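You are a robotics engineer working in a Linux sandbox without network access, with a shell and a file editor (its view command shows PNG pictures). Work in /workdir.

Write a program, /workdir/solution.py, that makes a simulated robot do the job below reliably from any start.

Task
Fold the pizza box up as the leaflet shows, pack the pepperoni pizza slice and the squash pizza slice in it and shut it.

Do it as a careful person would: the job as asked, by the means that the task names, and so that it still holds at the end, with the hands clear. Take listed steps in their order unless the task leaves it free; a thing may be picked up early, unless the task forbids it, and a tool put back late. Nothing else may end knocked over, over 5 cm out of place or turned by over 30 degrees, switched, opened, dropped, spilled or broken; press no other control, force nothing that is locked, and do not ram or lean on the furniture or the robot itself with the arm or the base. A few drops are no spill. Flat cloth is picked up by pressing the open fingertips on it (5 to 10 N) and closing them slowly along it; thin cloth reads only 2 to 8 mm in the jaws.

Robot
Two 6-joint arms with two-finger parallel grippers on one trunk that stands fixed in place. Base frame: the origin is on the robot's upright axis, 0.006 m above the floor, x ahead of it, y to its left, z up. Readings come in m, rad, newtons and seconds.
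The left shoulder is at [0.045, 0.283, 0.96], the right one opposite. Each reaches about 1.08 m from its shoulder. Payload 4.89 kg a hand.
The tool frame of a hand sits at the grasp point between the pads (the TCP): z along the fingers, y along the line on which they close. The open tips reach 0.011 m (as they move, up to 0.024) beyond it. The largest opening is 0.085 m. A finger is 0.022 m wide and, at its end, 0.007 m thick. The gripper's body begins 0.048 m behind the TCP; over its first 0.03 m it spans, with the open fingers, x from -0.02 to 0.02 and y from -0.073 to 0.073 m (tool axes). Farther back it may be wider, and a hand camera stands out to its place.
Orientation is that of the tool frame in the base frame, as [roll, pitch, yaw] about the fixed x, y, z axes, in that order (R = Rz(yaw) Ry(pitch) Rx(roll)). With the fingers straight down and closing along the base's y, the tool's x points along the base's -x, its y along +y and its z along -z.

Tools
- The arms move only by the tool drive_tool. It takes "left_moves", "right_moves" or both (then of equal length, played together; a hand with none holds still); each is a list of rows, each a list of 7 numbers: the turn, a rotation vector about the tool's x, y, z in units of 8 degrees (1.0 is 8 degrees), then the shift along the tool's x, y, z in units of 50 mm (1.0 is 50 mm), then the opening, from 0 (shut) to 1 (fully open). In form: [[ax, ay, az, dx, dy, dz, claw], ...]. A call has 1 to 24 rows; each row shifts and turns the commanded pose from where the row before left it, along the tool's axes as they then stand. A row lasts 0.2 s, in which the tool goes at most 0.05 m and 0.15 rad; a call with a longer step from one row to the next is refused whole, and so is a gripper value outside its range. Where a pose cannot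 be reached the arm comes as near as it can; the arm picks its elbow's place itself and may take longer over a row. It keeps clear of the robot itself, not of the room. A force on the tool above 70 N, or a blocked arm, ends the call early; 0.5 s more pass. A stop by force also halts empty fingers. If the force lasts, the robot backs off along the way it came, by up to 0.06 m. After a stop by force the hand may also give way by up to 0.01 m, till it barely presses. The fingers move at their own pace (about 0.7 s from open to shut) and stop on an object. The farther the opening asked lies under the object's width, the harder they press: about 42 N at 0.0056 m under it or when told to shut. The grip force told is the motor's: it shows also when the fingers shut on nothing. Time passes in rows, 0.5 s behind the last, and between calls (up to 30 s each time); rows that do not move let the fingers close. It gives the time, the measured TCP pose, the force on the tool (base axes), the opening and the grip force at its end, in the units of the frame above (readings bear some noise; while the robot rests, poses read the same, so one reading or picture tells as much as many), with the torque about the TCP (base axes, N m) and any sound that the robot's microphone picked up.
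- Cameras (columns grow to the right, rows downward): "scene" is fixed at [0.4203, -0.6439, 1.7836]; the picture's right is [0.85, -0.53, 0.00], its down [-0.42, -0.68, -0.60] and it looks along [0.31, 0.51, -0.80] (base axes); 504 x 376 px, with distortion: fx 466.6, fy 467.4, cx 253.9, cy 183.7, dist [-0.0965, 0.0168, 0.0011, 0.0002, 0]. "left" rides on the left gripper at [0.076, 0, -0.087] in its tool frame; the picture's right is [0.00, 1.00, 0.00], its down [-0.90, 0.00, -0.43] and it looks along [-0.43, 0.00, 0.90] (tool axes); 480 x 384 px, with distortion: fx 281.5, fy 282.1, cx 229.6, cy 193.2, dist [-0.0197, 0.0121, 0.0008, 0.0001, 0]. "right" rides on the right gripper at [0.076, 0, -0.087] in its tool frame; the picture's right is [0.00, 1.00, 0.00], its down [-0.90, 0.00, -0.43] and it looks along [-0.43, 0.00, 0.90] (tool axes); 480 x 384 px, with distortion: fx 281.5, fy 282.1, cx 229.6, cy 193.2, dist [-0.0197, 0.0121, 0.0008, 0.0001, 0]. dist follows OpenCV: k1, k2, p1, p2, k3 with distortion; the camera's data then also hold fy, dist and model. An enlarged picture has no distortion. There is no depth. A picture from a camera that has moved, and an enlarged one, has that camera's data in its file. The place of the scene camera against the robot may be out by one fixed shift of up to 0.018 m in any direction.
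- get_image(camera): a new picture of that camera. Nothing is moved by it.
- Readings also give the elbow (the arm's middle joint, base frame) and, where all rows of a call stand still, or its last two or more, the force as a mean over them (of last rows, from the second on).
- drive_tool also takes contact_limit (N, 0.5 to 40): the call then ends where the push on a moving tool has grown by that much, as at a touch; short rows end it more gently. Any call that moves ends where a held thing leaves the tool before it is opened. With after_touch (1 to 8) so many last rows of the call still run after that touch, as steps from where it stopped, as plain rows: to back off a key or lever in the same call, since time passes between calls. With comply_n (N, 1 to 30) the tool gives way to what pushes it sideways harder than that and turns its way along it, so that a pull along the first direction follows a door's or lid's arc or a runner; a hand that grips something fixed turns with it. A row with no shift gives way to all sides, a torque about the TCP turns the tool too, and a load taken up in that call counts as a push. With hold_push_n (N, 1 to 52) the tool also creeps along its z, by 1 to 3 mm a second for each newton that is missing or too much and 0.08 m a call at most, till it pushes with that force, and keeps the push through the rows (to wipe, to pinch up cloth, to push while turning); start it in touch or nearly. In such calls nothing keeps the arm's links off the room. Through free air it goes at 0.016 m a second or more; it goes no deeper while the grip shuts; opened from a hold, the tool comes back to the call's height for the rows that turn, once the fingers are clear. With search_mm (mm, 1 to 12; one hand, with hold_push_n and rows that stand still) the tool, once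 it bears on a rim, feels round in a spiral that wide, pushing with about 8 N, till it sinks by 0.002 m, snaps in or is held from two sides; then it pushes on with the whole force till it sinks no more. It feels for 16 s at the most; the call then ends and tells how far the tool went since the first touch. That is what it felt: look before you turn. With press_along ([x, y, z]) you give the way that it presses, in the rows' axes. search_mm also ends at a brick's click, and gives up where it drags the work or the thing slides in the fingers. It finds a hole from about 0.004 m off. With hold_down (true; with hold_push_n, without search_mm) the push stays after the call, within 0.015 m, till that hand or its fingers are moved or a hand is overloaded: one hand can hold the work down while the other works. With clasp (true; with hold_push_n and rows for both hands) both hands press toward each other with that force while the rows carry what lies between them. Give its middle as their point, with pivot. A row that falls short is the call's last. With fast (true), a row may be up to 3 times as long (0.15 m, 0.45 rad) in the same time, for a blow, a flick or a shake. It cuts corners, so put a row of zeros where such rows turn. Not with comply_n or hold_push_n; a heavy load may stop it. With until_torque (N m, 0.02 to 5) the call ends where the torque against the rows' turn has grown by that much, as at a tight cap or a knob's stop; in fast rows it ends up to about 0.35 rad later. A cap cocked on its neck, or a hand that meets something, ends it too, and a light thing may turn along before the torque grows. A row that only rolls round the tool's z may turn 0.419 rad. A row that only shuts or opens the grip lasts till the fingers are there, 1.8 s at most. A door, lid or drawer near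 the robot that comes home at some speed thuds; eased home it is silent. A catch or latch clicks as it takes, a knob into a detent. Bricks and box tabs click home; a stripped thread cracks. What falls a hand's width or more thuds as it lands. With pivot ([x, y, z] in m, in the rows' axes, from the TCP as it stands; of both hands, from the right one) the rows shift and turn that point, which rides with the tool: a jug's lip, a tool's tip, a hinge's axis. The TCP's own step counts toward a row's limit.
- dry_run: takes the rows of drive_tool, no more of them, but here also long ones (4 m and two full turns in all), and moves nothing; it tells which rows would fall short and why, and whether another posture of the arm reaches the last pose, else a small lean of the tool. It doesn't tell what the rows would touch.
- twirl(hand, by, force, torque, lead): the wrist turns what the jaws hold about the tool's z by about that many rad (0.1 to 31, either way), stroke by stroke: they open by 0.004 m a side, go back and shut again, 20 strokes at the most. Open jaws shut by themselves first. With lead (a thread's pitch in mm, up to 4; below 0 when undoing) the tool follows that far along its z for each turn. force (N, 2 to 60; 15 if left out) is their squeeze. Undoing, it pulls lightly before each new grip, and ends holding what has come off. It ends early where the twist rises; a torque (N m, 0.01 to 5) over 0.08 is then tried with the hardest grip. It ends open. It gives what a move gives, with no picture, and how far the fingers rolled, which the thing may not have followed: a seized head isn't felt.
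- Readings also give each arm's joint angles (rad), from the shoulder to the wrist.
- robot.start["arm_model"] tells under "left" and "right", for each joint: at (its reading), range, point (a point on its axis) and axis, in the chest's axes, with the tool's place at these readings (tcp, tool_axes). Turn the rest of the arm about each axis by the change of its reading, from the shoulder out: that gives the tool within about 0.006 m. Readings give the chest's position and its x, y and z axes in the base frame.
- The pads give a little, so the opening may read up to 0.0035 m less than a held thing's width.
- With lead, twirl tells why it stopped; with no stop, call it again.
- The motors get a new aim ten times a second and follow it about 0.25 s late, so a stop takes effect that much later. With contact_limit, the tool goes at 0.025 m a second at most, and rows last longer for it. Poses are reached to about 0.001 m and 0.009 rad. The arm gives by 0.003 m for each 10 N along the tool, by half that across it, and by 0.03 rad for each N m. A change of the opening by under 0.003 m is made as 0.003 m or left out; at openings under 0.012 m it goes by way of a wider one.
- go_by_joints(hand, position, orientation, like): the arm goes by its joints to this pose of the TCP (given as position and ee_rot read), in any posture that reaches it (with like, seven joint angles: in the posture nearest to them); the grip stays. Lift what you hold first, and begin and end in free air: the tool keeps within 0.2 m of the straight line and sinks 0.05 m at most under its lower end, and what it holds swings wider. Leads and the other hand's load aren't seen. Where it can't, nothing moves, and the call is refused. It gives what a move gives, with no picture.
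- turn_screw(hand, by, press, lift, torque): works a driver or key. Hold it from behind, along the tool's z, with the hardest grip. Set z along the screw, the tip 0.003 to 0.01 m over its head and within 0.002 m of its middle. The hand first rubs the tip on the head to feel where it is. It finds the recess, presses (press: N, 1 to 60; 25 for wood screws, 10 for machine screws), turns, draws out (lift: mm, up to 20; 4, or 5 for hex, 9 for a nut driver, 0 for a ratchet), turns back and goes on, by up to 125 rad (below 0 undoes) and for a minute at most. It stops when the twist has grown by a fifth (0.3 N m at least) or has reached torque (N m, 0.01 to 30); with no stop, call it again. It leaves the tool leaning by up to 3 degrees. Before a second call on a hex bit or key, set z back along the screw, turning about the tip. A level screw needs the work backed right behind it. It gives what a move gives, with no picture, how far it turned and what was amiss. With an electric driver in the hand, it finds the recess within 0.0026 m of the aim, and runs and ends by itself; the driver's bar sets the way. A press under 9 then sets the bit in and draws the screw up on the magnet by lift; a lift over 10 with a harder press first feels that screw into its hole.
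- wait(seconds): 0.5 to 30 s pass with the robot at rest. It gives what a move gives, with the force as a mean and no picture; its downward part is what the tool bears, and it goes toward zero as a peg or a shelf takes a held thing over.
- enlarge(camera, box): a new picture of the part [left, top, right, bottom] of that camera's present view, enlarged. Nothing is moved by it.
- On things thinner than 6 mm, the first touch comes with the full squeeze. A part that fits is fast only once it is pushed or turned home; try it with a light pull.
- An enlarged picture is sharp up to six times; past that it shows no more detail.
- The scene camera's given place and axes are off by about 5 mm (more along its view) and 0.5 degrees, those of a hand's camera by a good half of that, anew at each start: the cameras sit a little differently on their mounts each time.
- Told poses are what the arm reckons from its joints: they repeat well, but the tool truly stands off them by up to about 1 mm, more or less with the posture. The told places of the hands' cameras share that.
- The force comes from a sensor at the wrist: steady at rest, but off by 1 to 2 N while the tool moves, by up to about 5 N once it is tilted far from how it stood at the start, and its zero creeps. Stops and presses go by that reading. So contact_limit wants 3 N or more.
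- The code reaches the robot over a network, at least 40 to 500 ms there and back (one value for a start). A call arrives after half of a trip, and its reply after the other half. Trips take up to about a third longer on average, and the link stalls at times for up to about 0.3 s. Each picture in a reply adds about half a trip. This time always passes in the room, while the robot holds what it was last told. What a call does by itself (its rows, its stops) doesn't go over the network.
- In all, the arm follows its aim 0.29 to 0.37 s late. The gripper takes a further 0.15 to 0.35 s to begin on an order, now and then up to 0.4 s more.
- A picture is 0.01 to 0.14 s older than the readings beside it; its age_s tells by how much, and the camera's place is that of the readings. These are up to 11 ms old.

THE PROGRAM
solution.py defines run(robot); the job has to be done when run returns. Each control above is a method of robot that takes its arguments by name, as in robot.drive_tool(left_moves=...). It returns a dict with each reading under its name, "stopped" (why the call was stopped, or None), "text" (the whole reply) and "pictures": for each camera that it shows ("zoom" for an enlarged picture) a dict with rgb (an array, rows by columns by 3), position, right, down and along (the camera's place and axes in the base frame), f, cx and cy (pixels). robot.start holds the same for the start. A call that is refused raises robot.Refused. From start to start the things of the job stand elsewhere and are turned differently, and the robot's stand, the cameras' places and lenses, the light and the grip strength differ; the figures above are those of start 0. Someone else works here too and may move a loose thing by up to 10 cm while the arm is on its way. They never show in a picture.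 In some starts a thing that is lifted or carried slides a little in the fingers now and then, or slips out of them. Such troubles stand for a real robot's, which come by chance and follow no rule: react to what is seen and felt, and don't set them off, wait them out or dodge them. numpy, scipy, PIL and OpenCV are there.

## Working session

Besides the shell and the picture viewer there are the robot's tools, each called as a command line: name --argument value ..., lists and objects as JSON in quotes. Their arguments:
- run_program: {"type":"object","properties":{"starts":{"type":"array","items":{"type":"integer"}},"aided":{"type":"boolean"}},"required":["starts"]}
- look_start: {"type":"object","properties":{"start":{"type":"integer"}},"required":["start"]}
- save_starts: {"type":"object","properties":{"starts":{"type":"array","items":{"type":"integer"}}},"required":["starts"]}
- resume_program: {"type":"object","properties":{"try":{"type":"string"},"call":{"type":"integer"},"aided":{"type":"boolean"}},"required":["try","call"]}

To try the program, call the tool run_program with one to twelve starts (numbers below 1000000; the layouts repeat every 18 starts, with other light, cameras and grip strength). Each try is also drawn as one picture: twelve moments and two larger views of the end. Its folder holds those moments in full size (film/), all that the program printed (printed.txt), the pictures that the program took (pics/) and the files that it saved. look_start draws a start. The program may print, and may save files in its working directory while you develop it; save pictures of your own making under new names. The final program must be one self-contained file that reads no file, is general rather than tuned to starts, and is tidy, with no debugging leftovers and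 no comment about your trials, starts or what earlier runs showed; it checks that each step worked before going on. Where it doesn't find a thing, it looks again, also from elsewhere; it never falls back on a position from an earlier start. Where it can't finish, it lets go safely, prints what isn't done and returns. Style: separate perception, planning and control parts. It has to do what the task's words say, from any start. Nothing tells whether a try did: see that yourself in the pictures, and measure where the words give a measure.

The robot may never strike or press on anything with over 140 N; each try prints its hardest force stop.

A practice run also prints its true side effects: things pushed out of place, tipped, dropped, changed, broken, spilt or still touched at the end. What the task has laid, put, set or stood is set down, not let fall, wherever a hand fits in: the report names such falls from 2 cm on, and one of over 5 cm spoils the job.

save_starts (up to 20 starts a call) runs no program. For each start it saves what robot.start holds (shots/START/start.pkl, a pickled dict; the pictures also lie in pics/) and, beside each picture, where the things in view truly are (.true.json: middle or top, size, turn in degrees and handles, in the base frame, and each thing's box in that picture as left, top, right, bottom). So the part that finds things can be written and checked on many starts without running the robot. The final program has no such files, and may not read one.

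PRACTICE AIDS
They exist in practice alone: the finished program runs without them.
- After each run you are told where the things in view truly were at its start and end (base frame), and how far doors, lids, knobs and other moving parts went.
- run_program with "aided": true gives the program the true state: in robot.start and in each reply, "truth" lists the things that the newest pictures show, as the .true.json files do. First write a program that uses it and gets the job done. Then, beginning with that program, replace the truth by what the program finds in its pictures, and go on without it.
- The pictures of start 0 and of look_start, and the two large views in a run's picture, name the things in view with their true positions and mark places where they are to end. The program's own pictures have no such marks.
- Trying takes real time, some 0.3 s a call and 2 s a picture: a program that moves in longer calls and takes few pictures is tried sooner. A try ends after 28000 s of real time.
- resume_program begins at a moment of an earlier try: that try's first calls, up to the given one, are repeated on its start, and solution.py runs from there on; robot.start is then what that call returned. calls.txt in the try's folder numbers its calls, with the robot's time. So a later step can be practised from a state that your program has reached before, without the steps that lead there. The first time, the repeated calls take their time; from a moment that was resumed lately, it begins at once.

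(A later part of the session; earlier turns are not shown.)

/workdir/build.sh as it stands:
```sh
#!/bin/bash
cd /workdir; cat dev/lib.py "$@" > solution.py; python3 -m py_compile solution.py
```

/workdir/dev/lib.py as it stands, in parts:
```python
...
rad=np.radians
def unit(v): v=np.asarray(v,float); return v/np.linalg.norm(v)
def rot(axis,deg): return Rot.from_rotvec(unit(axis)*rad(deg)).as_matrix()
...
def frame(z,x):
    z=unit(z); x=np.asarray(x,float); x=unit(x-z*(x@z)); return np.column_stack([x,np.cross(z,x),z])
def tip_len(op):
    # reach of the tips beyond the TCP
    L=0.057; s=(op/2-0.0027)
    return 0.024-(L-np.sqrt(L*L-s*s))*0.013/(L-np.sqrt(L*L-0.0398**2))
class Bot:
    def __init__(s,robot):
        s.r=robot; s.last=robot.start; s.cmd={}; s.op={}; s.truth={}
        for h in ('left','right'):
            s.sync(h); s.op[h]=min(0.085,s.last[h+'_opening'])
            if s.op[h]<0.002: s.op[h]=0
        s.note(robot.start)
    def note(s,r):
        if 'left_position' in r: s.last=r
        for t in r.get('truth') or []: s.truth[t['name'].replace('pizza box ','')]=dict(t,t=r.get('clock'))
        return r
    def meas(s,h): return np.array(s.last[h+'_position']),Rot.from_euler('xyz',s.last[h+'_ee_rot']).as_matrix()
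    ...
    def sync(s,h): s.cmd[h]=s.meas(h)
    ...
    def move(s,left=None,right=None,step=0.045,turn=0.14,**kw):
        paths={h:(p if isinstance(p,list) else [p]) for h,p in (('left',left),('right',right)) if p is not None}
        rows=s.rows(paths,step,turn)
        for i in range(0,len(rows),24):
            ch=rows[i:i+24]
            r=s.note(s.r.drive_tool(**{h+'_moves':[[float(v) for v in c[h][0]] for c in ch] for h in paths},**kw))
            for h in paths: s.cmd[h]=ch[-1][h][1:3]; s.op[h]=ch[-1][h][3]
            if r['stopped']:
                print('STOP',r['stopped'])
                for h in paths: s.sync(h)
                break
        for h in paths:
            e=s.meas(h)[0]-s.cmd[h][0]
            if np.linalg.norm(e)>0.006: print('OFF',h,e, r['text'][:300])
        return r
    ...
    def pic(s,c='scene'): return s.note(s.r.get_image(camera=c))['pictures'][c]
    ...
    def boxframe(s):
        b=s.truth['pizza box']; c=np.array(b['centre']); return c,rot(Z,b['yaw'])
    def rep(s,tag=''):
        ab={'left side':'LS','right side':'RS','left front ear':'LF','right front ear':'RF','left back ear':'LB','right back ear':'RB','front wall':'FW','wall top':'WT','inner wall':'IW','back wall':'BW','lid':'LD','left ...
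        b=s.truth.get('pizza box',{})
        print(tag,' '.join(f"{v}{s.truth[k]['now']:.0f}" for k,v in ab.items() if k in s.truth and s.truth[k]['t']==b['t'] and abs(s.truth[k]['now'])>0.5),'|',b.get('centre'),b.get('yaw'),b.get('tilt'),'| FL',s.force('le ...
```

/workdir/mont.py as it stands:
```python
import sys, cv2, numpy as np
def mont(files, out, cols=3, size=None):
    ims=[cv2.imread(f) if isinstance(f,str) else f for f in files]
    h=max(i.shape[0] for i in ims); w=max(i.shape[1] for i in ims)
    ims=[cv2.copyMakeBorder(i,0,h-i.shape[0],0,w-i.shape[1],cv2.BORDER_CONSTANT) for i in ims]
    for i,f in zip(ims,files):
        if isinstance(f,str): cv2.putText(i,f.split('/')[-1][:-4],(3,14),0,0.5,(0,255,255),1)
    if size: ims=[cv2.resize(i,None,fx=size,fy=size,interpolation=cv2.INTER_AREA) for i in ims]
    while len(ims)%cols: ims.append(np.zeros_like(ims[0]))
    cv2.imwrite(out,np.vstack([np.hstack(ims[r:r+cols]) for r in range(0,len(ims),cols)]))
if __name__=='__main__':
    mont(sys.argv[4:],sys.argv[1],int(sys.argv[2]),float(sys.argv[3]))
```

```bash
cd /workdir; d=$(ls -d runs/* | tail -1); cat $d/printed.txt; ls $d/pics/*.png
```

```text
OFF left [-0.0511  0.045   0.0202] clock: 2.0
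left_position: [0.7546, -0.0276, 0.934]
left_ee_rot: [3.14, -0.302, 3.107]
left_contact_force: [-0.4, -1.7, -0.1]
left_wrist_torque: [0.26, -0.06, -0.07]
left_opening: 0.0851
left_grasp_force: 0.1
left_joint angles: [0.38, 1.258, 0.0, 0.049, 1.021, 1.471, 0.332]
left_elbow: [0.4329, 0.263
clock: 2.0
left_position: [0.7546, -0.0276, 0.934]
left_ee_rot: [3.14, -0.302, 3.107]
left_contact_force: [-0.4, -1.7, -0.1]
left_wrist_torque: [0.26, -0.06, -0.07]
left_opening: 0.0851
left_grasp_force: 0.1
left_joint angles: [0.38, 1.258, 0.0, 0.049, 1.021, 1.471, 0.332]
left_elbow: [0.4329, 0.2638, 1.0909]
left hand out of reach, approached as far as the arm can: row 5 (row 5: joint 3 at its end (1 is at the shoulder); short by 0.033 m and 0.07 rad)
right_position: [0.5931, -0.4141, 1.0695]
right_ee_rot: [-3.141, 0.002, 3.141]
right_contact_force: [0.2, 0.6, 0.0]
right_wrist_torque: [-0.09, 0.04, 0.0]
right_opening: 0.0851
right_grasp_force: 0.1
right_joint angles: [-0.243, 0.072, 0.0, 1.686, 1.759, 1.569, -0.243]
right_elbow: [0.0911, -0.4201, 1.384]
left joints allow a turn about the tool's z of: [3.316, -2.618]
chest position: [-0.0001, -0.0, 0.9601]
chest axes: [[1.0, -0.0001, 0.0], [0.0001, 1.0, 0.0], [0.0, 0.0, 1.0]] ['stopped', 'text', 'clock', 'left_position', 'left_ee_rot', 'left_contact_force', 'left_wrist_torque', 'left_opening', 'left_grasp_force', 'left_joint angles', 'left_elbow', 'left hand out of reach, approached as far as the arm can', 'right_position', 'right_ee_rot', 'right_contact_force', 'right_wrist_torque', 'right_opening', 'right_grasp_force', 'right_joint angles', 'right_elbow', "left joints allow a turn about the tool's z of", 'chest position', 'chest axes', 'truth', 'pictures'] []
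[ 0.8057 -0.0726  0.9138]
OFF left [-0.0562  0.0445  0.0202] clock: 5.2
left_position: [0.7636, 0.2416, 0.934]
left_ee_rot: [3.14, -0.303, 3.107]
left_contact_force: [0.1, -1.4, 0.0]
left_wrist_torque: [0.2, 0.0, -0.06]
left_opening: 0.0851
left_grasp_force: 0.0
left_joint angles: [0.061, 0.794, 0.0, 0.937, 1.428, 1.566, 0.024]
left_elbow: [0.3622, 0.3951, 1.
clock: 5.2
left_position: [0.7636, 0.2416, 0.934]
left_ee_rot: [3.14, -0.303, 3.107]
left_contact_force: [0.1, -1.4, 0.0]
left_wrist_torque: [0.2, 0.0, -0.06]
left_opening: 0.0851
left_grasp_force: 0.0
left_joint angles: [0.061, 0.794, 0.0, 0.937, 1.428, 1.566, 0.024]
left_elbow: [0.3622, 0.3951, 1.2579]
right_position: [0.5931, -0.4144, 1.0694]
right_ee_rot: [-3.141, 0.002, 3.141]
right_contact_force: [0.0, 0.3, 0.1]
right_wrist_torque: [-0.03, 0.02, 0.01]
right_opening: 0.0851
right_grasp_force: 0.1
right_joint angles: [-0.244, 0.072, 0.0, 1.686, 1.759, 1.571, -0.243]
right_elbow: [0.0911, -0.4201, 1.384]
left joints allow a turn about the tool's z of: [2.967, -2.967]
chest position: [-0.0001, -0.0, 0.9601]
chest axes: [[1.0, 0.0, 0.0], [0.0, 1.0, 0.0], [0.0, 0.0, 1.0]] ['stopped', 'text', 'clock', 'left_position', 'left_ee_rot', 'left_contact_force', 'left_wrist_torque', 'left_opening', 'left_grasp_force', 'left_joint angles', 'left_elbow', 'right_position', 'right_ee_rot', 'right_contact_force', 'right_wrist_torque', 'right_opening', 'right_grasp_force', 'right_joint angles', 'right_elbow', "left joints allow a turn about the tool's z of", 'chest position', 'chest axes', 'truth', 'pictures'] []
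[0.8198 0.1971 0.9138]
OFF left [-0.0354  0.0417 -0.0007] clock: 8.6
left_position: [0.6172, 0.0573, 0.7993]
left_ee_rot: [2.824, -0.003, 1.534]
left_contact_force: [-0.6, 0.5, 0.4]
left_wrist_torque: [-0.1, -0.05, -0.02]
left_opening: 0.0403
left_grasp_force: 0.1
left_joint angles: [0.419, 0.618, 0.0, 1.85, 2.763, 1.691, -1.208]
left_elbow: [0.282, 0.314,
above  | [0.777, -0.021, 0.745] -3.0 0 | FL [-0.6  0.5  0.4] FR [-0.1 -1.2 -0.3]
STOP stopped in row 12 (right hand): the force on the tool changed by as much as was asked; the commanded pose now lies on the row's line, as far along as the tool got
clock: 11.6
left_position: [0.6172, 0.0571, 0.7997]
left_ee_rot: [2.824, -0.002, 1.536]
left_contact_force: [-0.6, 0.5, 0.5]
left_wrist_torque: [-0.09, -0.04, -0.01]
left_opening: 0.0403
left_grasp_force: 0.1
left_joint angles: [0.419, 0.618, 0.0, 1.848, 2.761, 1.689, -1.206]
left_elbow: [0.2821, 0.314, 1.3071]
right_position: [0.8043, -0.075, 0.7725]
right_ee_rot: [-3.138, 0.524, -1.621]
right_contact_force: [0.6, -1.4, 0.6]
right_wrist_torque: [0.18, 0.01, 0.05]
right_opening: 0.0
right_grasp_force: 21.9
right_joint angles: [0.12, 0.949, 0.0, 1.265, 2.318, 1.056, -1.372]
right_elbow: [0.402, -0.3719, 1.207]
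right joints allow a turn about the tool's z of: [4.363, -1.571]
chest position: [-0.0001, -0.0, 0.9601]
chest axes: [[1.0, 0.0, 0.0], [0.0, 1.0, 0.0], [0.0, 0.0, 1.0]]
stopped in row 12 (right hand): the force on the tool changed by as much as was asked; the commanded pose now lies on the row's line, as far along as the tool got
OFF left [-0.0296  0.0416  0.0007] clock: 15.2
left_position: [0.623, 0.0572, 0.7607]
left_ee_rot: [2.824, -0.002, 1.536]
left_contact_force: [-0.4, 0.5, 0.3]
left_wrist_torque: [-0.1, -0.03, -0.01]
left_opening: 0.0403
left_grasp_force: 0.1
left_joint angles: [0.414, 0.702, 0.0, 1.84, 2.836, 1.689, -1.21]
left_elbow: [0.3081, 0.303,
clock: 15.2
left_position: [0.623, 0.0572, 0.7607]
left_ee_rot: [2.824, -0.002, 1.536]
left_contact_force: [-0.4, 0.5, 0.3]
left_wrist_torque: [-0.1, -0.03, -0.01]
left_opening: 0.0403
left_grasp_force: 0.1
left_joint angles: [0.414, 0.702, 0.0, 1.84, 2.836, 1.689, -1.21]
left_elbow: [0.3081, 0.303, 1.2849]
right_position: [0.8041, -0.0749, 0.7725]
right_ee_rot: [-3.138, 0.524, -1.621]
right_contact_force: [0.4, -1.0, 0.2]
right_wrist_torque: [0.13, 0.04, 0.06]
right_opening: 0.0
right_grasp_force: 21.8
right_joint angles: [0.12, 0.949, 0.0, 1.265, 2.318, 1.056, -1.372]
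right_elbow: [0.4022, -0.371, 1.207]
left joints allow a turn about the tool's z of: [1.745, -4.189]
chest position: [-0.0001, -0.0, 0.9601]
chest axes: [[1.0, 0.0, 0.0], [0.0, 1.0, 0.0], [0.0, 0.0, 1.0]]
touch  | [0.777, -0.021, 0.745] -3.0 0 | FL [-0.4  0.5  0.3] FR [ 0.4 -1.   0.2]
[0.6526 0.0156 0.77  ] [0.623  0.0572 0.7607]
OFF left [-0.0307  0.0416  0.0005] clock: 16.5
left_position: [0.6219, 0.0572, 0.7624]
left_ee_rot: [2.824, -0.002, 1.536]
left_contact_force: [-0.3, 0.6, 0.0]
left_wrist_torque: [-0.1, -0.01, -0.01]
left_opening: 0.0403
left_grasp_force: 0.0
left_joint angles: [0.415, 0.696, 0.0, 1.843, 2.834, 1.689, -1.21]
left_elbow: [0.3071, 0.30
up  | [0.777, -0.021, 0.745] -3.0 0 | FL [-0.3  0.6  0. ] FR [-0.1 -1.4  1. ]
OFF left [-0.0299  0.0424  0.0014] clock: 18.4
left_position: [0.6277, 0.0577, 0.7633]
left_ee_rot: [2.824, -0.002, 1.536]
left_contact_force: [-1.2, 0.4, 0.0]
left_wrist_torque: [-0.1, -0.16, -0.01]
left_opening: 0.0403
left_grasp_force: 0.1
left_joint angles: [0.41, 0.7, 0.0, 1.829, 2.826, 1.688, -1.213]
left_elbow: [0.308, 0.3041,
x -0.137  | [0.777, -0.021, 0.745] -3.0 0 | FL [-1.2  0.4  0. ] FR [ 0.3 -1.1  0.4]
OFF left [-0.0305  0.0423  0.0018] clock: 19.4
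left_position: [0.6291, 0.0575, 0.7637]
left_ee_rot: [2.824, -0.002, 1.536]
left_contact_force: [-1.3, 0.6, -0.3]
left_wrist_torque: [-0.1, -0.17, -0.02]
left_opening: 0.0403
left_grasp_force: 0.1
left_joint angles: [0.41, 0.703, 0.0, 1.824, 2.822, 1.688, -1.215]
left_elbow: [0.3091, 0.3
x -0.135  | [0.777, -0.021, 0.745] -3.0 0 | FL [-1.3  0.6 -0.3] FR [ 0.  -1.8  0.5]
OFF left [-0.0303  0.0421  0.0015] clock: 20.4
left_position: [0.6303, 0.0572, 0.7634]
left_ee_rot: [2.824, -0.003, 1.536]
left_contact_force: [-1.4, 0.4, -0.2]
left_wrist_torque: [-0.08, -0.18, 0.0]
left_opening: 0.0403
left_grasp_force: 0.0
left_joint angles: [0.41, 0.703, 0.0, 1.82, 2.82, 1.688, -1.215]
left_elbow: [0.31, 0.3039, 
x -0.134  | [0.777, -0.021, 0.745] -3.0 0 | FL [-1.4  0.4 -0.2] FR [ 0.4 -1.2  0.6]
OFF left [-0.0306  0.0418  0.0016] clock: 21.4
left_position: [0.631, 0.0569, 0.7635]
left_ee_rot: [2.824, -0.002, 1.536]
left_contact_force: [-1.6, 0.4, 0.0]
left_wrist_torque: [-0.1, -0.21, -0.01]
left_opening: 0.0403
left_grasp_force: 0.0
left_joint angles: [0.408, 0.705, 0.0, 1.817, 2.819, 1.688, -1.215]
left_elbow: [0.31, 0.3039
x -0.133  | [0.777, -0.021, 0.745] -3.0 0 | FL [-1.6  0.4  0. ] FR [ 0.  -1.2  0.3]
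OFF left [-0.0313  0.042   0.0011] clock: 22.6
left_position: [0.6304, 0.0571, 0.7671]
left_ee_rot: [2.824, -0.002, 1.536]
left_contact_force: [-1.0, 0.2, -0.5]
left_wrist_torque: [-0.05, -0.15, 0.0]
left_opening: 0.0403
left_grasp_force: 0.1
left_joint angles: [0.41, 0.696, 0.0, 1.82, 2.813, 1.688, -1.215]
left_elbow: [0.3069, 0.304
a 5  | [0.777, -0.021, 0.745] -3.0 0 | FL [-1.   0.2 -0.5] FR [-0.2 -1.4  0.6]
OFF left [-0.0319  0.042   0.0011] clock: 23.8
left_position: [0.6302, 0.0571, 0.7711]
left_ee_rot: [2.824, -0.002, 1.536]
left_contact_force: [-1.1, 0.4, -0.3]
left_wrist_torque: [-0.07, -0.15, -0.01]
left_opening: 0.0403
left_grasp_force: 0.1
left_joint angles: [0.41, 0.689, 0.0, 1.82, 2.805, 1.688, -1.215]
left_elbow: [0.3052, 0.3
a 10  | [0.777, -0.021, 0.745] -3.0 0 | FL [-1.1  0.4 -0.3] FR [ 0.2 -1.  -0.1]
OFF left [-0.0325  0.043   0.0018] clock: 25.2
left_position: [0.6314, 0.058, 0.7796]
left_ee_rot: [2.824, -0.002, 1.536]
left_contact_force: [-0.8, 0.6, -0.5]
left_wrist_torque: [-0.1, -0.12, -0.02]
left_opening: 0.0403
left_grasp_force: 0.0
left_joint angles: [0.408, 0.674, 0.0, 1.819, 2.787, 1.686, -1.216]
left_elbow: [0.3, 0.3089
a 20  | [0.777, -0.021, 0.745] -3.0 0 | FL [-0.8  0.6 -0.5] FR [ 0.1 -1.3  0.2]
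OFF left [-0.0344  0.0422  0.0024] clock: 26.5
left_position: [0.6349, 0.0569, 0.7863]
left_ee_rot: [2.824, -0.003, 1.536]
left_contact_force: [-0.8, 0.5, -0.3]
left_wrist_torque: [-0.08, -0.11, -0.01]
left_opening: 0.0403
left_grasp_force: 0.1
left_joint angles: [0.407, 0.665, 0.0, 1.806, 2.766, 1.686, -1.216]
left_elbow: [0.2981, 0
a 30  | [0.777, -0.021, 0.745] -3.0 0 | FL [-0.8  0.5 -0.3] FR [ 0.1 -1.5  0.6]
OFF left [-0.0346  0.0431  0.0035] clock: 27.9
left_position: [0.6413, 0.0574, 0.7965]
left_ee_rot: [2.824, -0.003, 1.536]
left_contact_force: [-0.9, 0.0, -0.5]
left_wrist_torque: [-0.02, -0.13, 0.0]
left_opening: 0.0403
left_grasp_force: 0.2
left_joint angles: [0.401, 0.654, 0.0, 1.789, 2.738, 1.686, -1.222]
left_elbow: [0.295, 0.31
a 45  | [0.777, -0.021, 0.745] -3.0 0 | FL [-0.9  0.  -0.5] FR [ 0.2 -1.3  0.4]
OFF left [-0.0357  0.0426  0.0048] clock: 29.3
left_position: [0.6511, 0.0564, 0.8013]
left_ee_rot: [2.824, -0.003, 1.536]
left_contact_force: [-1.2, 0.6, -0.2]
left_wrist_torque: [-0.1, -0.15, -0.03]
left_opening: 0.0403
left_grasp_force: 0.0
left_joint angles: [0.396, 0.66, 0.0, 1.759, 2.716, 1.684, -1.227]
left_elbow: [0.297, 0.31
a 60  | [0.777, -0.021, 0.745] -3.0 0 | FL [-1.2  0.6 -0.2] FR [ 0.  -1.4  0.7]
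OFF left [-0.0367  0.0431  0.0064] clock: 30.7
left_position: [0.6596, 0.0564, 0.8069]
left_ee_rot: [2.824, -0.002, 1.536]
left_contact_force: [-1.1, 0.3, -0.3]
left_wrist_torque: [-0.07, -0.15, -0.01]
left_opening: 0.0403
left_grasp_force: 0.1
left_joint angles: [0.393, 0.661, 0.0, 1.735, 2.693, 1.682, -1.232]
left_elbow: [0.2991, 0
a 75  | [0.777, -0.021, 0.745] -3.0 0 | FL [-1.1  0.3 -0.3] FR [ 0.4 -0.9  0.5]
OFF left [-0.037   0.0431  0.0081] clock: 32.1
left_position: [0.6696, 0.0558, 0.81]
left_ee_rot: [2.824, -0.002, 1.536]
left_contact_force: [-1.0, 0.6, -0.6]
left_wrist_torque: [-0.1, -0.15, -0.02]
left_opening: 0.0403
left_grasp_force: 0.0
left_joint angles: [0.387, 0.67, 0.0, 1.705, 2.674, 1.681, -1.236]
left_elbow: [0.302, 0.3141
a 90  | [0.777, -0.021, 0.745] -3.0 0 | FL [-1.   0.6 -0.6] FR [-0.3 -1.4  0.2]
OFF left [-0.0363  0.0432  0.0072] clock: 33.6
left_position: [0.6634, 0.0563, 0.8085]
left_ee_rot: [2.824, -0.002, 1.536]
left_contact_force: [-0.7, 0.1, 0.2]
left_wrist_torque: [-0.04, -0.07, 0.02]
left_opening: 0.0403
left_grasp_force: 0.1
left_joint angles: [0.389, 0.663, 0.0, 1.724, 2.686, 1.682, -1.234]
left_elbow: [0.2991, 0.3
a 80  | [0.777, -0.021, 0.745] -3.0 0 | FL [-0.7  0.1  0.2] FR [ 0.2 -1.1  0.4]
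OFF left [-0.0366  0.0428  0.0057] clock: 34.8
left_position: [0.6564, 0.0562, 0.8052]
left_ee_rot: [2.824, -0.003, 1.536]
left_contact_force: [-0.4, -0.1, 0.2]
left_wrist_torque: [0.01, -0.03, 0.02]
left_opening: 0.0403
left_grasp_force: 0.0
left_joint angles: [0.394, 0.66, 0.0, 1.744, 2.702, 1.682, -1.229]
left_elbow: [0.2979, 0.31
a 70  | [0.777, -0.021, 0.745] -3.0 0 | FL [-0.4 -0.1  0.2] FR [ 0.3 -1.3  0.3]
OFF left [-0.0353  0.0428  0.0049] clock: 36.0
left_position: [0.6515, 0.0566, 0.8014]
left_ee_rot: [2.824, -0.002, 1.536]
left_contact_force: [-0.9, 0.1, -0.1]
left_wrist_torque: [-0.03, -0.12, 0.01]
left_opening: 0.0403
left_grasp_force: 0.1
left_joint angles: [0.396, 0.66, 0.0, 1.759, 2.716, 1.684, -1.227]
left_elbow: [0.297, 0.31
a 60  | [0.777, -0.021, 0.745] -3.0 0 | FL [-0.9  0.1 -0.1] FR [ 0.  -1.2  0.5]
OFF left [-0.0343  0.0425  0.0041] clock: 37.4
left_position: [0.6445, 0.0567, 0.7943]
left_ee_rot: [2.824, -0.003, 1.536]
left_contact_force: [-0.4, 0.2, 0.4]
left_wrist_torque: [-0.06, -0.02, 0.0]
left_opening: 0.0403
left_grasp_force: 0.1
left_joint angles: [0.401, 0.663, 0.0, 1.778, 2.738, 1.684, -1.222]
left_elbow: [0.298, 0.311
a 45  | [0.777, -0.021, 0.745] -3.0 0 | FL [-0.4  0.2  0.4] FR [ 0.3 -1.2  0.5]
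OFF left [-0.0335  0.0426  0.003 ] clock: 38.8
left_position: [0.6392, 0.0571, 0.7849]
left_ee_rot: [2.824, -0.002, 1.536]
left_contact_force: [-0.7, 0.4, 0.5]
left_wrist_torque: [-0.06, -0.06, 0.01]
left_opening: 0.0403
left_grasp_force: 0.0
left_joint angles: [0.403, 0.674, 0.0, 1.796, 2.766, 1.686, -1.22]
left_elbow: [0.3008, 0.30
a 30  | [0.777, -0.021, 0.745] -3.0 0 | FL [-0.7  0.4  0.5] FR [-0.1 -1.3  0.7]
OFF left [-0.0435  0.0428  0.001 ] clock: 40.0
left_position: [0.6211, 0.0577, 0.851]
left_ee_rot: [2.824, -0.002, 1.536]
left_contact_force: [-1.0, 0.7, -0.1]
left_wrist_torque: [-0.11, -0.13, -0.01]
left_opening: 0.0403
left_grasp_force: 0.1
left_joint angles: [0.415, 0.529, 0.0, 1.819, 2.644, 1.689, -1.21]
left_elbow: [0.2542, 0.3
off  | [0.777, -0.021, 0.745] -3.0 0 | FL [-1.   0.7 -0.1] FR [ 0.3 -1.2  0.1]
runs/003_start9/pics/000_left.png
runs/003_start9/pics/000_right.png
runs/003_start9/pics/000_scene.png
runs/003_start9/pics/002_left.png
runs/003_start9/pics/005_left.png
runs/003_start9/pics/010_left.png
runs/003_start9/pics/011_zoom.png
runs/003_start9/pics/028_zoom.png
runs/003_start9/pics/029_left.png
runs/003_start9/pics/038_zoom.png
```

```bash
cd /workdir; d=runs/003_start9/pics; python3 mont.py v/a.png 3 1 $d/002_left.png $d/005_left.png $d/010_left.png $d/011_zoom.png $d/028_zoom.png runs/003_start9/film/08*.png
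```

```text
(no output)
```

View /workdir/v/a.png

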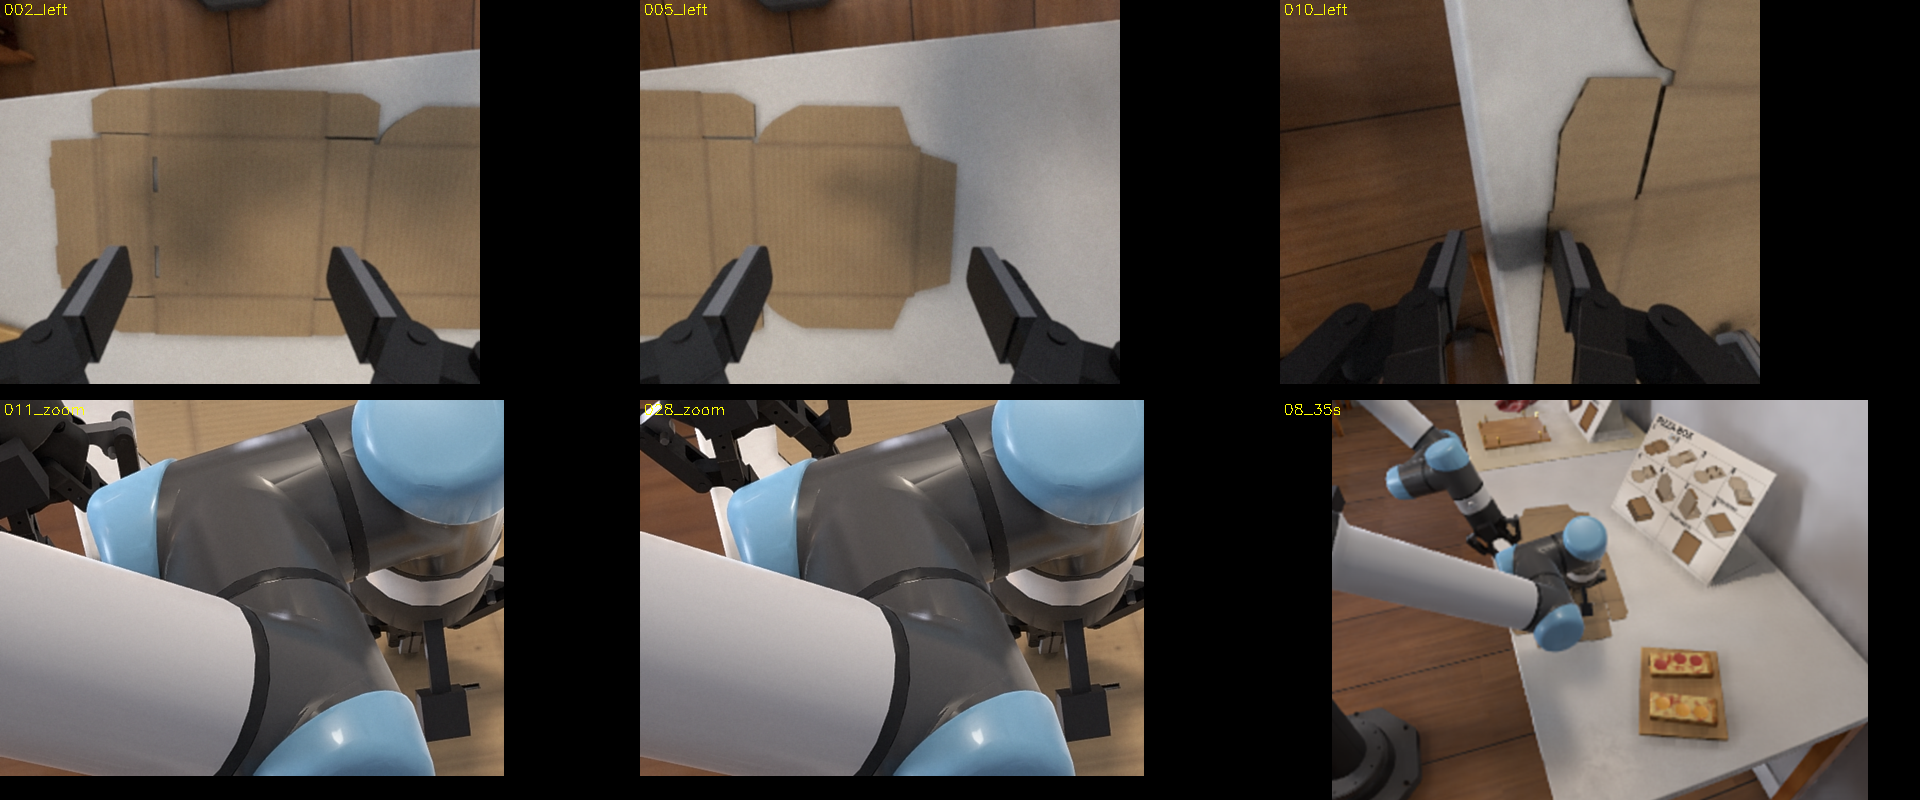

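```bash
cd /workdir; cat > dev/cam.py <<'E'
import numpy as np, json, cv2
def load(p):
    c=json.load(open(p[:-4]+'.json')); c={k:(np.array(v) if isinstance(v,list) else v) for k,v in c.items()}; c['rgb']=cv2.imread(p)[:,:,::-1].copy(); return c
def proj(c,P):
    d=np.asarray(P)-c['position']; z=d@c['along']; x=d@c['right']/z; y=d@c['down']/z
    if 'dist' in c:
        k1,k2,p1,p2,k3=c['dist']; r=x*x+y*y; g=1+k1*r+k2*r*r
        x,y=x*g+2*p1*x*y+p2*(r+2*x*x),y*g+p1*(r+2*y*y)+2*p2*x*y
    return np.stack([c['cx']+c['f']*x,c['cy']+c.get('fy',c['f'])*y],-1)
def rect(c,o,ex,ey,w,h):
    j,i=np.meshgrid(np.arange(w),np.arange(h)); P=o+j[...,None]*ex+i[...,None]*ey
    uv=proj(c,P).astype(np.float32); return cv2.remap(c['rgb'],uv[...,0],uv[...,1],cv2.INTER_CUBIC)
E
python3 - <<'E'
import sys; sys.path.insert(0,'dev')
from cam import *
from mont import mont
ims=[]
for i in range(18):
    c=load(f'shots/{i}/pics/000_scene.png'); z=[t for t in json.load(open(f'shots/{i}/pics/000_scene.true.json'))['things']][0]['foot_top_z'][0]
    im=rect(c,np.array([1.3,0.65,z]),np.array([0,-.004,0]),np.array([-.004,0,0]),350,200)[:,:,::-1].copy()
    for x in (0.6,0.8,1.0): cv2.line(im,(0,int((1.3-x)/.004)),(350,int((1.3-x)/.004)),(255,0,0),1)
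    cv2.line(im,(162,0),(162,200),(255,0,0),1); cv2.putText(im,str(i),(3,14),0,.5,(0,0,255))
    ims.append(im)
mont(ims,'v/a.png',4)
a=np.radians(-2.9); ex=np.array([np.cos(a),np.sin(a),0]); ey=np.array([-np.sin(a),np.cos(a),0]); o=np.array([0.777,-0.021,0.7462])
out=[]
for f,y0 in (('002',-0.21),('005',0.08)):
    c=load(f'runs/003_start9/pics/{f}_left.png')
    im=rect(c,o-0.15*ex+y0*ey,ey/3000,ex/3000,870,600)[:,:,::-1].copy()
    for k in range(0,29):
        cv2.line(im,(k*30,0),(k*30,600),(255,0,0),1) if k%2==1 and 0 else None
        for m in range(20): cv2.circle(im,(k*30,m*30),1,(255,0,0),-1)
        if k%2==0: cv2.putText(im,str(int(round(y0*1000+k*10))),(k*30-10,595),0,.4,(0,0,255))
    for m in range(20): cv2.putText(im,str(-150+m*10),(0,m*30+4),0,.4,(0,0,255))
    out.append(im)
mont(out,'v/b.png',2)
E
```

```text
(no output)
```

View /workdir/v/a.png

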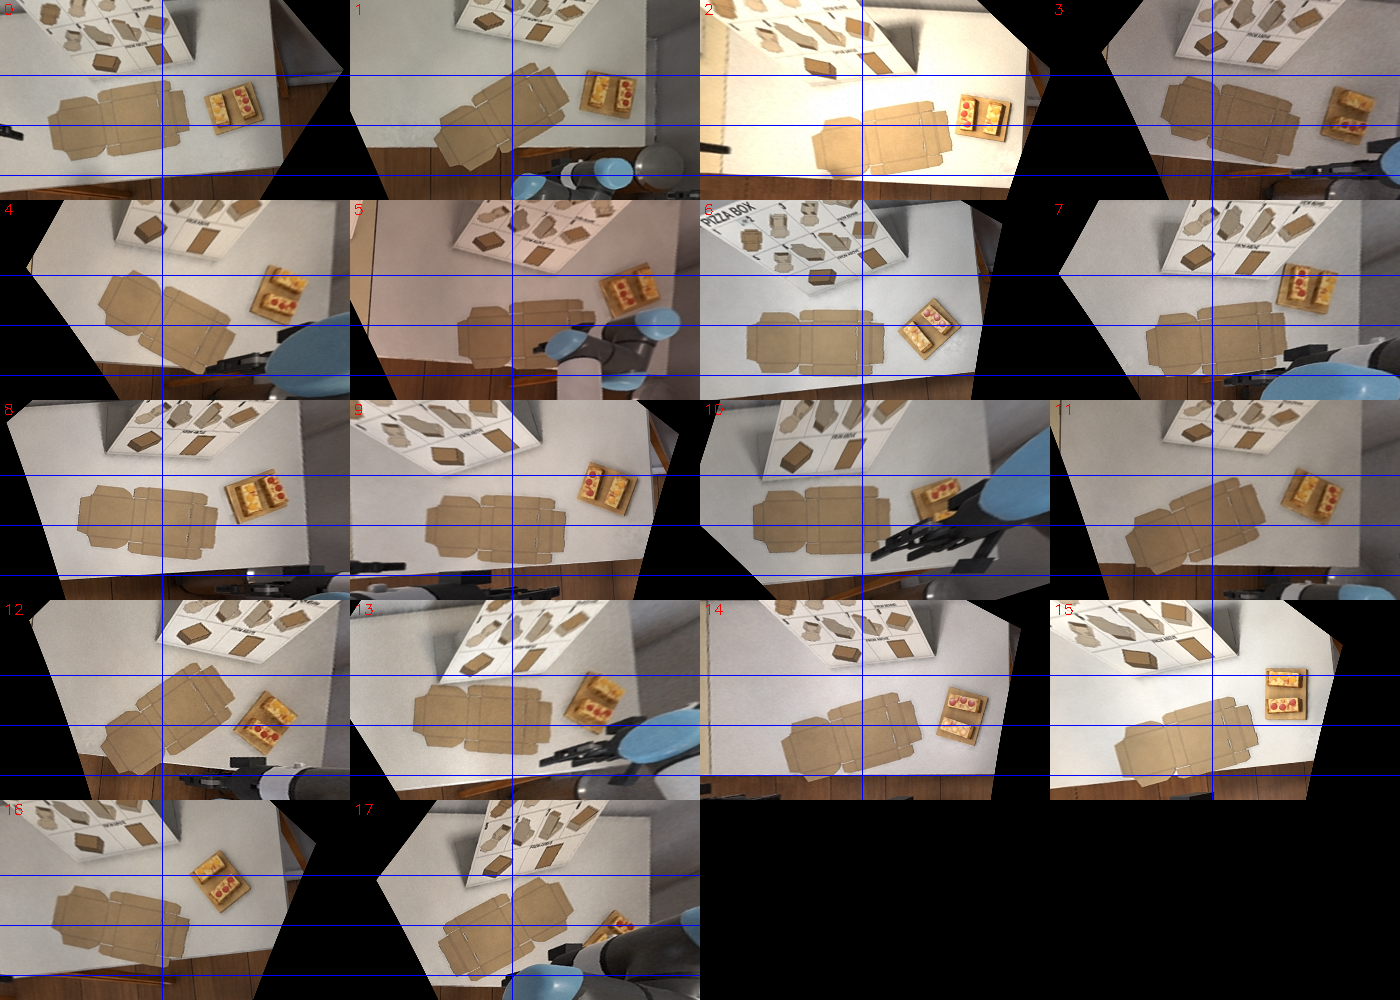

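View /workdir/v/b.png

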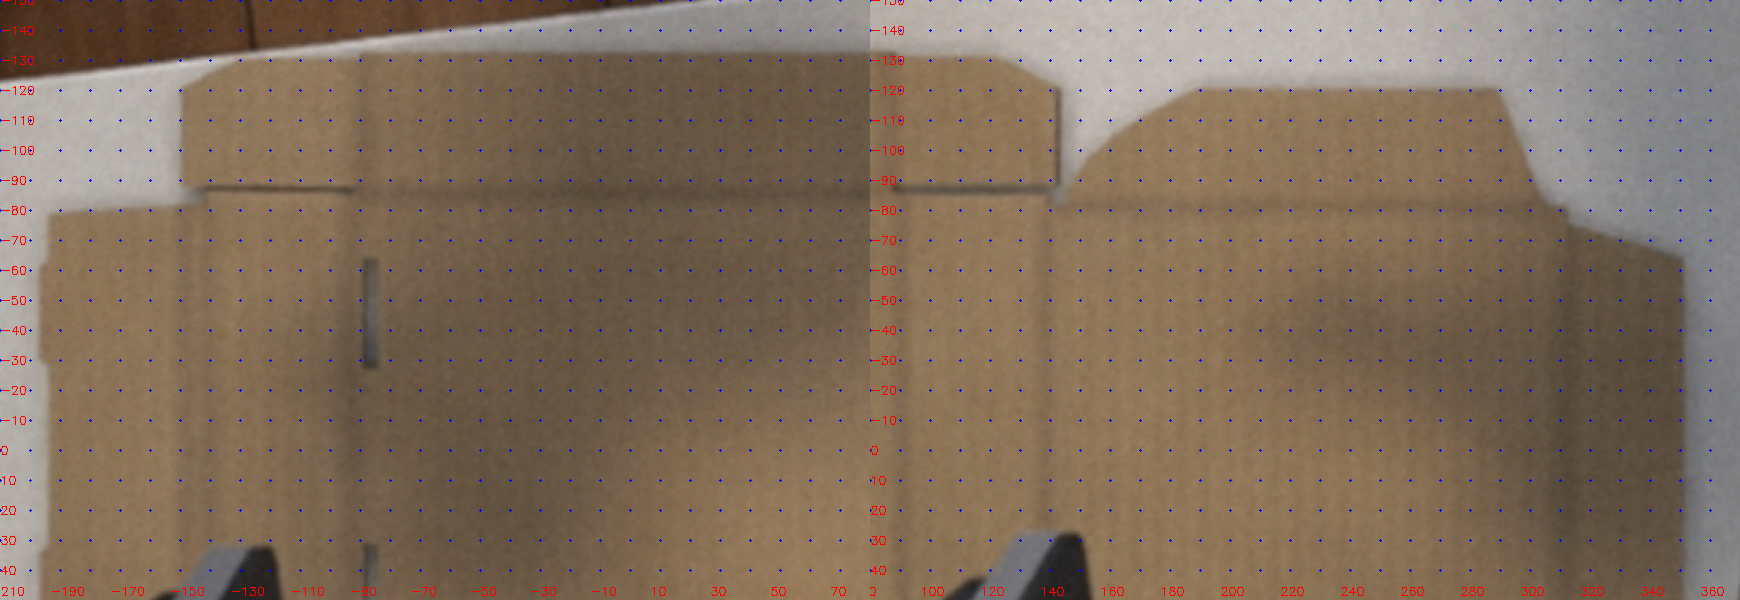

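```bash
cd /workdir; python3 - <<'E'
s=open('dev/lib.py').read()
s=s.replace("class Bot:","""_LOG=None
def log(*a):
    global _LOG
    if _LOG is None: _LOG=open('log.txt','w')
    print(*a,file=_LOG,flush=True)
def ik(h,p,R):
    m=np.array([1,1,1.]) if h=='right' else np.array([1,-1,1.])
    z=R[:,2]*m; x=R[:,0]*m; C=np.asarray(p)*m-0.242*z-[0.06,-0.42,0.96]
    q1=np.arctan2(C[1],C[0])-np.arcsin(0.134/np.hypot(C[0],C[1]))
    er=np.array([np.cos(q1),np.sin(q1),0]); el=np.array([-er[1],er[0],0])
    a5=unit(np.cross(z,el)); W=C-0.1*a5; d=np.hypot(W@er,W[2])
    q5=np.arccos(z@el); q6=np.arctan2(np.cross(-a5,x)@z,-a5@x)
    return dict(reach=0.8168-d,q5=q5,q6=q6,phi=np.arctan2(-a5[2],a5@er))
STD=('clock','left_','right_','chest','left joints','right joints')
class Bot:""")
s=s.replace("""                print('STOP',r['stopped'])
                for h in paths: s.sync(h)
                break
""","""                for h in paths: s.sync(h)
                break
            for h in paths:
                if h+' hand out of reach' in r['text']: s.sync(h)
""")
s=s.replace("            if r['stopped']:","            for l in r['text'].split('\\n'):\n                if not l.startswith(STD): log('  >>',l[:110] if 'as was asked' not in l else l[:32]+' touch')\n            if r['stopped']:")
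s=s.replace("print('OFF',h,e, r['text'][:300])","log('OFF',h,e)").replace("        print(tag,","        log(tag,")
open('dev/lib.py','w').write(s)
E
cat > dev/e1.py <<'E'
def run(robot):
    b=Bot(robot); b.scene=robot.start['pictures']['scene']
    c,B=b.boxframe(); W=lambda x,y,z:c+B@np.array([x,y,z])
    RR=B@frame(rot(X,30)@-Z,-Y)
    RL=B@frame(rot(Y,-10)@-Z,Y)
    op=0.04
    def L(x,y,z,R=RL):
        sg=-np.sign(R[:,1]@B[:,0])
        return (W(x,y,z)-R@np.array([0,sg*op/2,tip_len(op)]),R,op)
    b.move(left=L(-0.142,0.03,0.03),right=(W(0.03,-0.04,0.03)-RR[:,2]*0.024,RR,0))
    b.rep('above'); b.pic('right')
    for h in ('left','right'): log(ik(h,*b.meas(h)),b.last[h+'_joint angles'],b.meas(h)[0]-b.cmd[h][0])
    r=b.move(right=(W(0.03,-0.04,-0.005)-RR[:,2]*0.024,RR,0),contact_limit=5,step=0.003)
    b.move(right=(b.cmd['right'][0]-Z*0.003,RR,0)); b.rep('press'); log(b.meas('right')[0]-b.cmd['right'][0])
    r=b.move(left=L(-0.142,0.03,-0.01),contact_limit=3,step=0.003)
    b.rep('touch'); log(L(-0.142,0.03,0)[0],b.meas('left')[0])
    z0=b.meas('left')[0][2]-L(-0.142,0.03,0)[0][2]+0.0002
    b.move(left=L(-0.142,0.03,z0)); b.rep('up')
    for x in (-0.137,-0.135,-0.134,-0.133):
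        b.move(left=L(x,0.03,z0)); b.rep(f'x {x}')
    b.pic('left')
    for a in (5,10,20,30,45,60,75,90):
        rr=0.0465 if a<25 else 0.044 if a<50 else 0.04
        b.move(left=L(-0.0865-rr*np.cos(rad(a))-0.0015*np.sin(rad(a)),0.03,z0+rr*np.sin(rad(a))),step=0.004); b.rep(f'a {a}')
    b.pic('right'); b.pic('left')
    for a in (80,70,60,45,30):
        b.move(left=L(-0.0865-rr*np.cos(rad(a))-0.0015*np.sin(rad(a)),0.03,z0+rr*np.sin(rad(a))),step=0.004); b.rep(f'a {a}')
    b.note(robot.wait(seconds=20)); b.rep('wait')
    op=0.085
    for a in (30,60,90,105,120,135,120,105,90,75,60,30):
        b.move(left=L(-0.0865-rr*np.cos(rad(a))-0.0015*np.sin(rad(a)),0.03,z0+rr*np.sin(rad(a))),step=0.004); b.rep(f'a {a}')
    b.note(robot.wait(seconds=20)); b.rep('wait')
    b.pic('right')
E
./build.sh dev/e1.py; cat > last.sh <<'E'
#!/bin/bash
# prints log of the newest run, montage of its pictures in v/a.png
cd /workdir; d=$(ls -d runs/* | sort -V | tail -1); echo $d $(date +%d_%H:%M); cat $d/log.txt | cut -c1-200 | tail -${1:-80}; tail -5 $d/printed.txt | cut -c1-300
f=$(ls $d/pics/*.png | grep -v /000_ | tail -${2:-6}); [ -n "$f" ] && python3 mont.py v/a.png ${3:-3} ${4:-1} $f
E
chmod +x last.sh
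```

```text
(no output)
```

run_program --starts '[6]' --aided true

```text
start 6: the program ran to its end; ended at 94 s after 41 calls; force stops 0; side effects: pizza box is still touched; picture: runs/004_start6/film.png
truly, at the start (base frame, m): pizza box middle [0.752, 0.1, 0.734], turned -1.0 degrees; pepperoni pizza slice middle [0.839, -0.316, 0.752], turned 46.0 degrees; pizza box inside top [0.752, 0.102, 0.736], turned -1.0 degrees; squash pizza slice middle [0.771, -0.242, 0.752], turned 39.0 degrees; pizza box left side middle [0.641, 0.102, 0.734], turned to 0.0 degrees (shut 90.0, open 0.0); pizza box left back ear middle [0.643, 0.217, 0.734], turned to 0.0 degrees (shut 90.0, open 0.0); pizza box left front ear middle [0.64, -0.016, 0.734], turned to -0.0 degrees (shut 90.0, open 0.0); pizza box back wall middle [0.753, 0.216, 0.734], turned to -0.0 degrees (shut 90.0, open 0.0); pizza box front wall middle [0.75, -0.015, 0.734], turned to -0.0 degrees (shut 90.0, open 0.0); pizza box left lid wing middle [0.654, 0.331, 0.734], turned to 0.0 degrees (shut 90.0, open 0.0); pizza box wall top middle [0.75, -0.043, 0.734], turned to -0.0 degrees (shut 90.0, open 0.0); pizza box inner wall middle [0.749, -0.07, 0.734], turned to 0.0 degrees (shut 90.0, open 0.0); serving board middle [0.805, -0.279, 0.738], turned 42.0 degrees; pizza box lid middle [0.755, 0.327, 0.734], turned to 0.0 degrees (shut 90.0, open 0.0); pizza box right side middle [0.862, 0.099, 0.734], turned to 0.0 degrees (shut 90.0, open 0.0)
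truly, at the end (base frame, m): pizza box middle [0.753, 0.1, 0.734], turned -1.0 degrees; pepperoni pizza slice middle [0.839, -0.316, 0.752], turned 46.0 degrees; pizza box inside top [0.753, 0.102, 0.736], turned -1.0 degrees; squash pizza slice middle [0.771, -0.242, 0.752], turned 39.0 degrees; pizza box left side middle [0.642, 0.102, 0.734], turned to 0.1 degrees (shut 90.0, open 0.0); pizza box front wall middle [0.752, -0.015, 0.734], turned to 0.0 degrees (shut 90.0, open 0.0); pizza box left back ear middle [0.644, 0.217, 0.734], turned to -0.0 degrees (shut 90.0, open 0.0); pizza box wall top middle [0.751, -0.043, 0.734], turned to -0.0 degrees (shut 90.0, open 0.0); pizza box right side middle [0.864, 0.099, 0.734], turned to 0.0 degrees (shut 90.0, open 0.0); pizza box right front ear middle [0.862, -0.018, 0.734], turned to -0.0 degrees (shut 90.0, open 0.0); pizza box back wall middle [0.755, 0.216, 0.734], turned to -0.0 degrees (shut 90.0, open 0.0); pizza box inner wall middle [0.751, -0.07, 0.734], turned to -0.0 degrees (shut 90.0, open 0.0); pizza box left front ear middle [0.641, -0.016, 0.734], turned to -0.0 degrees (shut 90.0, open 0.0); pizza box right back ear middle [0.865, 0.214, 0.734], turned to -0.0 degrees (shut 90.0, open 0.0); pizza box left lid wing middle [0.655, 0.331, 0.734], turned to 0.0 degrees (shut 90.0, open 0.0); pizza box lid middle [0.756, 0.327, 0.734], turned to 0.0 degrees (shut 90.0, open 0.0)
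truly, parts that move: pizza box left side turns from 90 (shut) to 0 (open) degrees: 0 at the start, 0 to 0.1 on the way, 0.1 at the end; pizza box left back ear turns from 90 (shut) to 0 (open) degrees: 0 at the start, 0 to 0 on the way, -0 at the end; pizza box left front ear turns from 90 (shut) to 0 (open) degrees: -0 at the start, -0 to -0 on the way, -0 at the end; pizza box back wall turns from 90 (shut) to 0 (open) degrees: -0 at the start, -0 to -0 on the way, -0 at the end; pizza box front wall turns from 90 (shut) to 0 (open) degrees: -0 at the start, -0 to -0 on the way, 0 at the end; pizza box left lid wing turns from 90 (shut) to 0 (open) degrees: 0 at the start, 0 to 0 on the way, 0 at the end; pizza box wall top turns from 90 (shut) to 0 (open) degrees: -0 at the start, -0 to -0 on the way, -0 at the end; pizza box inner wall turns from 90 (shut) to 0 (open) degrees: 0 at the start, 0 to 0 on the way, -0 at the end
```

```bash
cd /workdir; ./last.sh
```

```text
runs/004_start6 03_21:53
above  | [0.752, 0.1, 0.734] -1.0 0 | FL [-0.5 -0.3  0.3] FR [-0.9  1.6 -0.7]
{'reach': np.float64(0.32957815519576106), 'q5': np.float64(1.6140688646266197), 'q6': np.float64(-1.3182629523058318), 'phi': np.float64(-0.16609870632263765)} [0.274, 0.588, 0.0, 1.866, 2.62, 1.614,
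{'reach': np.float64(0.1272303051641518), 'q5': np.float64(1.074355628255095), 'q6': np.float64(-1.2345647493253775), 'phi': np.float64(-0.1616971895969425)} [0.283, 1.004, 0.0, 1.134, 2.3, 1.075, -1.
  >> stopped in row 11 (right hand):  touch
press  | [0.752, 0.1, 0.734] -1.0 0 | FL [-0.4 -0.1  0.3] FR [-1.3  0.2  5.1]
[-0.0002  0.      0.0028]
  >> stopped in row 13 (left hand): t touch
touch  | [0.752, 0.1, 0.734] -1.0 0 | FL [-0.2  0.   0.4] FR [-0.4  1.   0.5]
[0.6264 0.1322 0.759 ] [0.6263 0.1323 0.7589]
up  | [0.752, 0.1, 0.734] -1.0 0 | FL [0.  0.2 0.3] FR [-0.6  1.2  0. ]
x -0.137  | [0.752, 0.1, 0.734] -1.0 0 | FL [-0.6  0.1  0. ] FR [-0.6  1.2  0.4]
x -0.135  | [0.752, 0.1, 0.734] -1.0 0 | FL [-0.4  0.2  0.1] FR [-0.8  1.   0.3]
x -0.134  | [0.752, 0.1, 0.734] -1.0 0 | FL [-0.9  0.1  0.1] FR [-0.6  1.2  0.2]
x -0.133  | [0.753, 0.1, 0.734] -1.0 0 | FL [-1.2  0.   0.4] FR [-0.7  0.7  0.2]
a 5  | [0.753, 0.1, 0.734] -1.0 0 | FL [0.  0.3 0. ] FR [-0.3  1.3  0.1]
a 10  | [0.753, 0.1, 0.734] -1.0 0 | FL [ 0.   0.3 -0.2] FR [-0.6  1.4  0.4]
a 20  | [0.753, 0.1, 0.734] -1.0 0 | FL [-0.4 -0.1 -0.2] FR [-0.4  1.4 -0.1]
a 30  | [0.753, 0.1, 0.734] -1.0 0 | FL [-0.2 -0.1 -0.3] FR [-0.5  1.  -0.2]
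a 45  | [0.753, 0.1, 0.734] -1.0 0 | FL [-0.2  0.3  0.3] FR [-0.7  1.1  0.2]
a 60  | [0.753, 0.1, 0.734] -1.0 0 | FL [-0.6  0.3  0. ] FR [-0.8  1.3  0. ]
a 75  | [0.753, 0.1, 0.734] -1.0 0 | FL [-0.5 -0.1 -0.1] FR [-0.8  1.5 -0.1]
a 90  | [0.753, 0.1, 0.734] -1.0 0 | FL [-0.4  0.1  0.1] FR [-0.7  1.   0.3]
a 80  | [0.753, 0.1, 0.734] -1.0 0 | FL [0.1 0.  0.1] FR [-0.5  1.2  0.2]
a 70  | [0.753, 0.1, 0.734] -1.0 0 | FL [-0.1 -0.2  0.3] FR [-0.5  0.9  0.1]
a 60  | [0.753, 0.1, 0.734] -1.0 0 | FL [ 0.2 -0.2  0.3] FR [-0.4  1.3 -0.2]
a 45  | [0.753, 0.1, 0.734] -1.0 0 | FL [ 0.  -0.3  0. ] FR [-0.4  1.1  0.1]
a 30  | [0.753, 0.1, 0.734] -1.0 0 | FL [0.  0.  0.3] FR [-0.4  1.   0.2]
wait  | [0.753, 0.1, 0.734] -1.0 0 | FL [-0.2  0.1  0.2] FR [-0.5  0.8  0.1]
a 30  | [0.753, 0.1, 0.734] -1.0 0 | FL [-0.5  0.   0.7] FR [-0.4  1.3  0.1]
a 60  | [0.753, 0.1, 0.734] -1.0 0 | FL [-0.3  0.2  0.4] FR [-0.2  1.1 -0.1]
a 90  | [0.753, 0.1, 0.734] -1.0 0 | FL [-0.9  0.1  0. ] FR [-0.6  1.2  0.1]
a 105  | [0.753, 0.1, 0.734] -1.0 0 | FL [-0.4 -0.2  0.3] FR [-0.4  1.2 -0.2]
a 120  | [0.753, 0.1, 0.734] -1.0 0 | FL [-0.6 -0.3  0.4] FR [-0.6  1.2  0. ]
a 135  | [0.753, 0.1, 0.734] -1.0 0 | FL [-0.5 -0.1  0. ] FR [-0.6  0.9 -0.1]
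a 120  | [0.753, 0.1, 0.734] -1.0 0 | FL [-0.3 -0.1 -0.1] FR [-0.3  1.3 -0.1]
a 105  | [0.753, 0.1, 0.734] -1.0 0 | FL [0.3 0.1 0. ] FR [ 0.   0.9 -0.1]
a 90  | [0.753, 0.1, 0.734] -1.0 0 | FL [0.  0.  0.1] FR [-0.1  1.  -0.3]
a 75  | [0.753, 0.1, 0.734] -1.0 0 | FL [-0.2  0.3  0.2] FR [-0.3  1.1 -0.2]
a 60  | [0.753, 0.1, 0.734] -1.0 0 | FL [0.1 0.2 0.2] FR [-0.4  1.3 -0.2]
a 30  | [0.753, 0.1, 0.734] -1.0 0 | FL [-0.4  0.   0.2] FR [-0.6  1.1  0.1]
wait  | [0.753, 0.1, 0.734] -1.0 0 | FL [ 0.  -0.3 -0.1] FR [-0.3  1.4  0.2]
```

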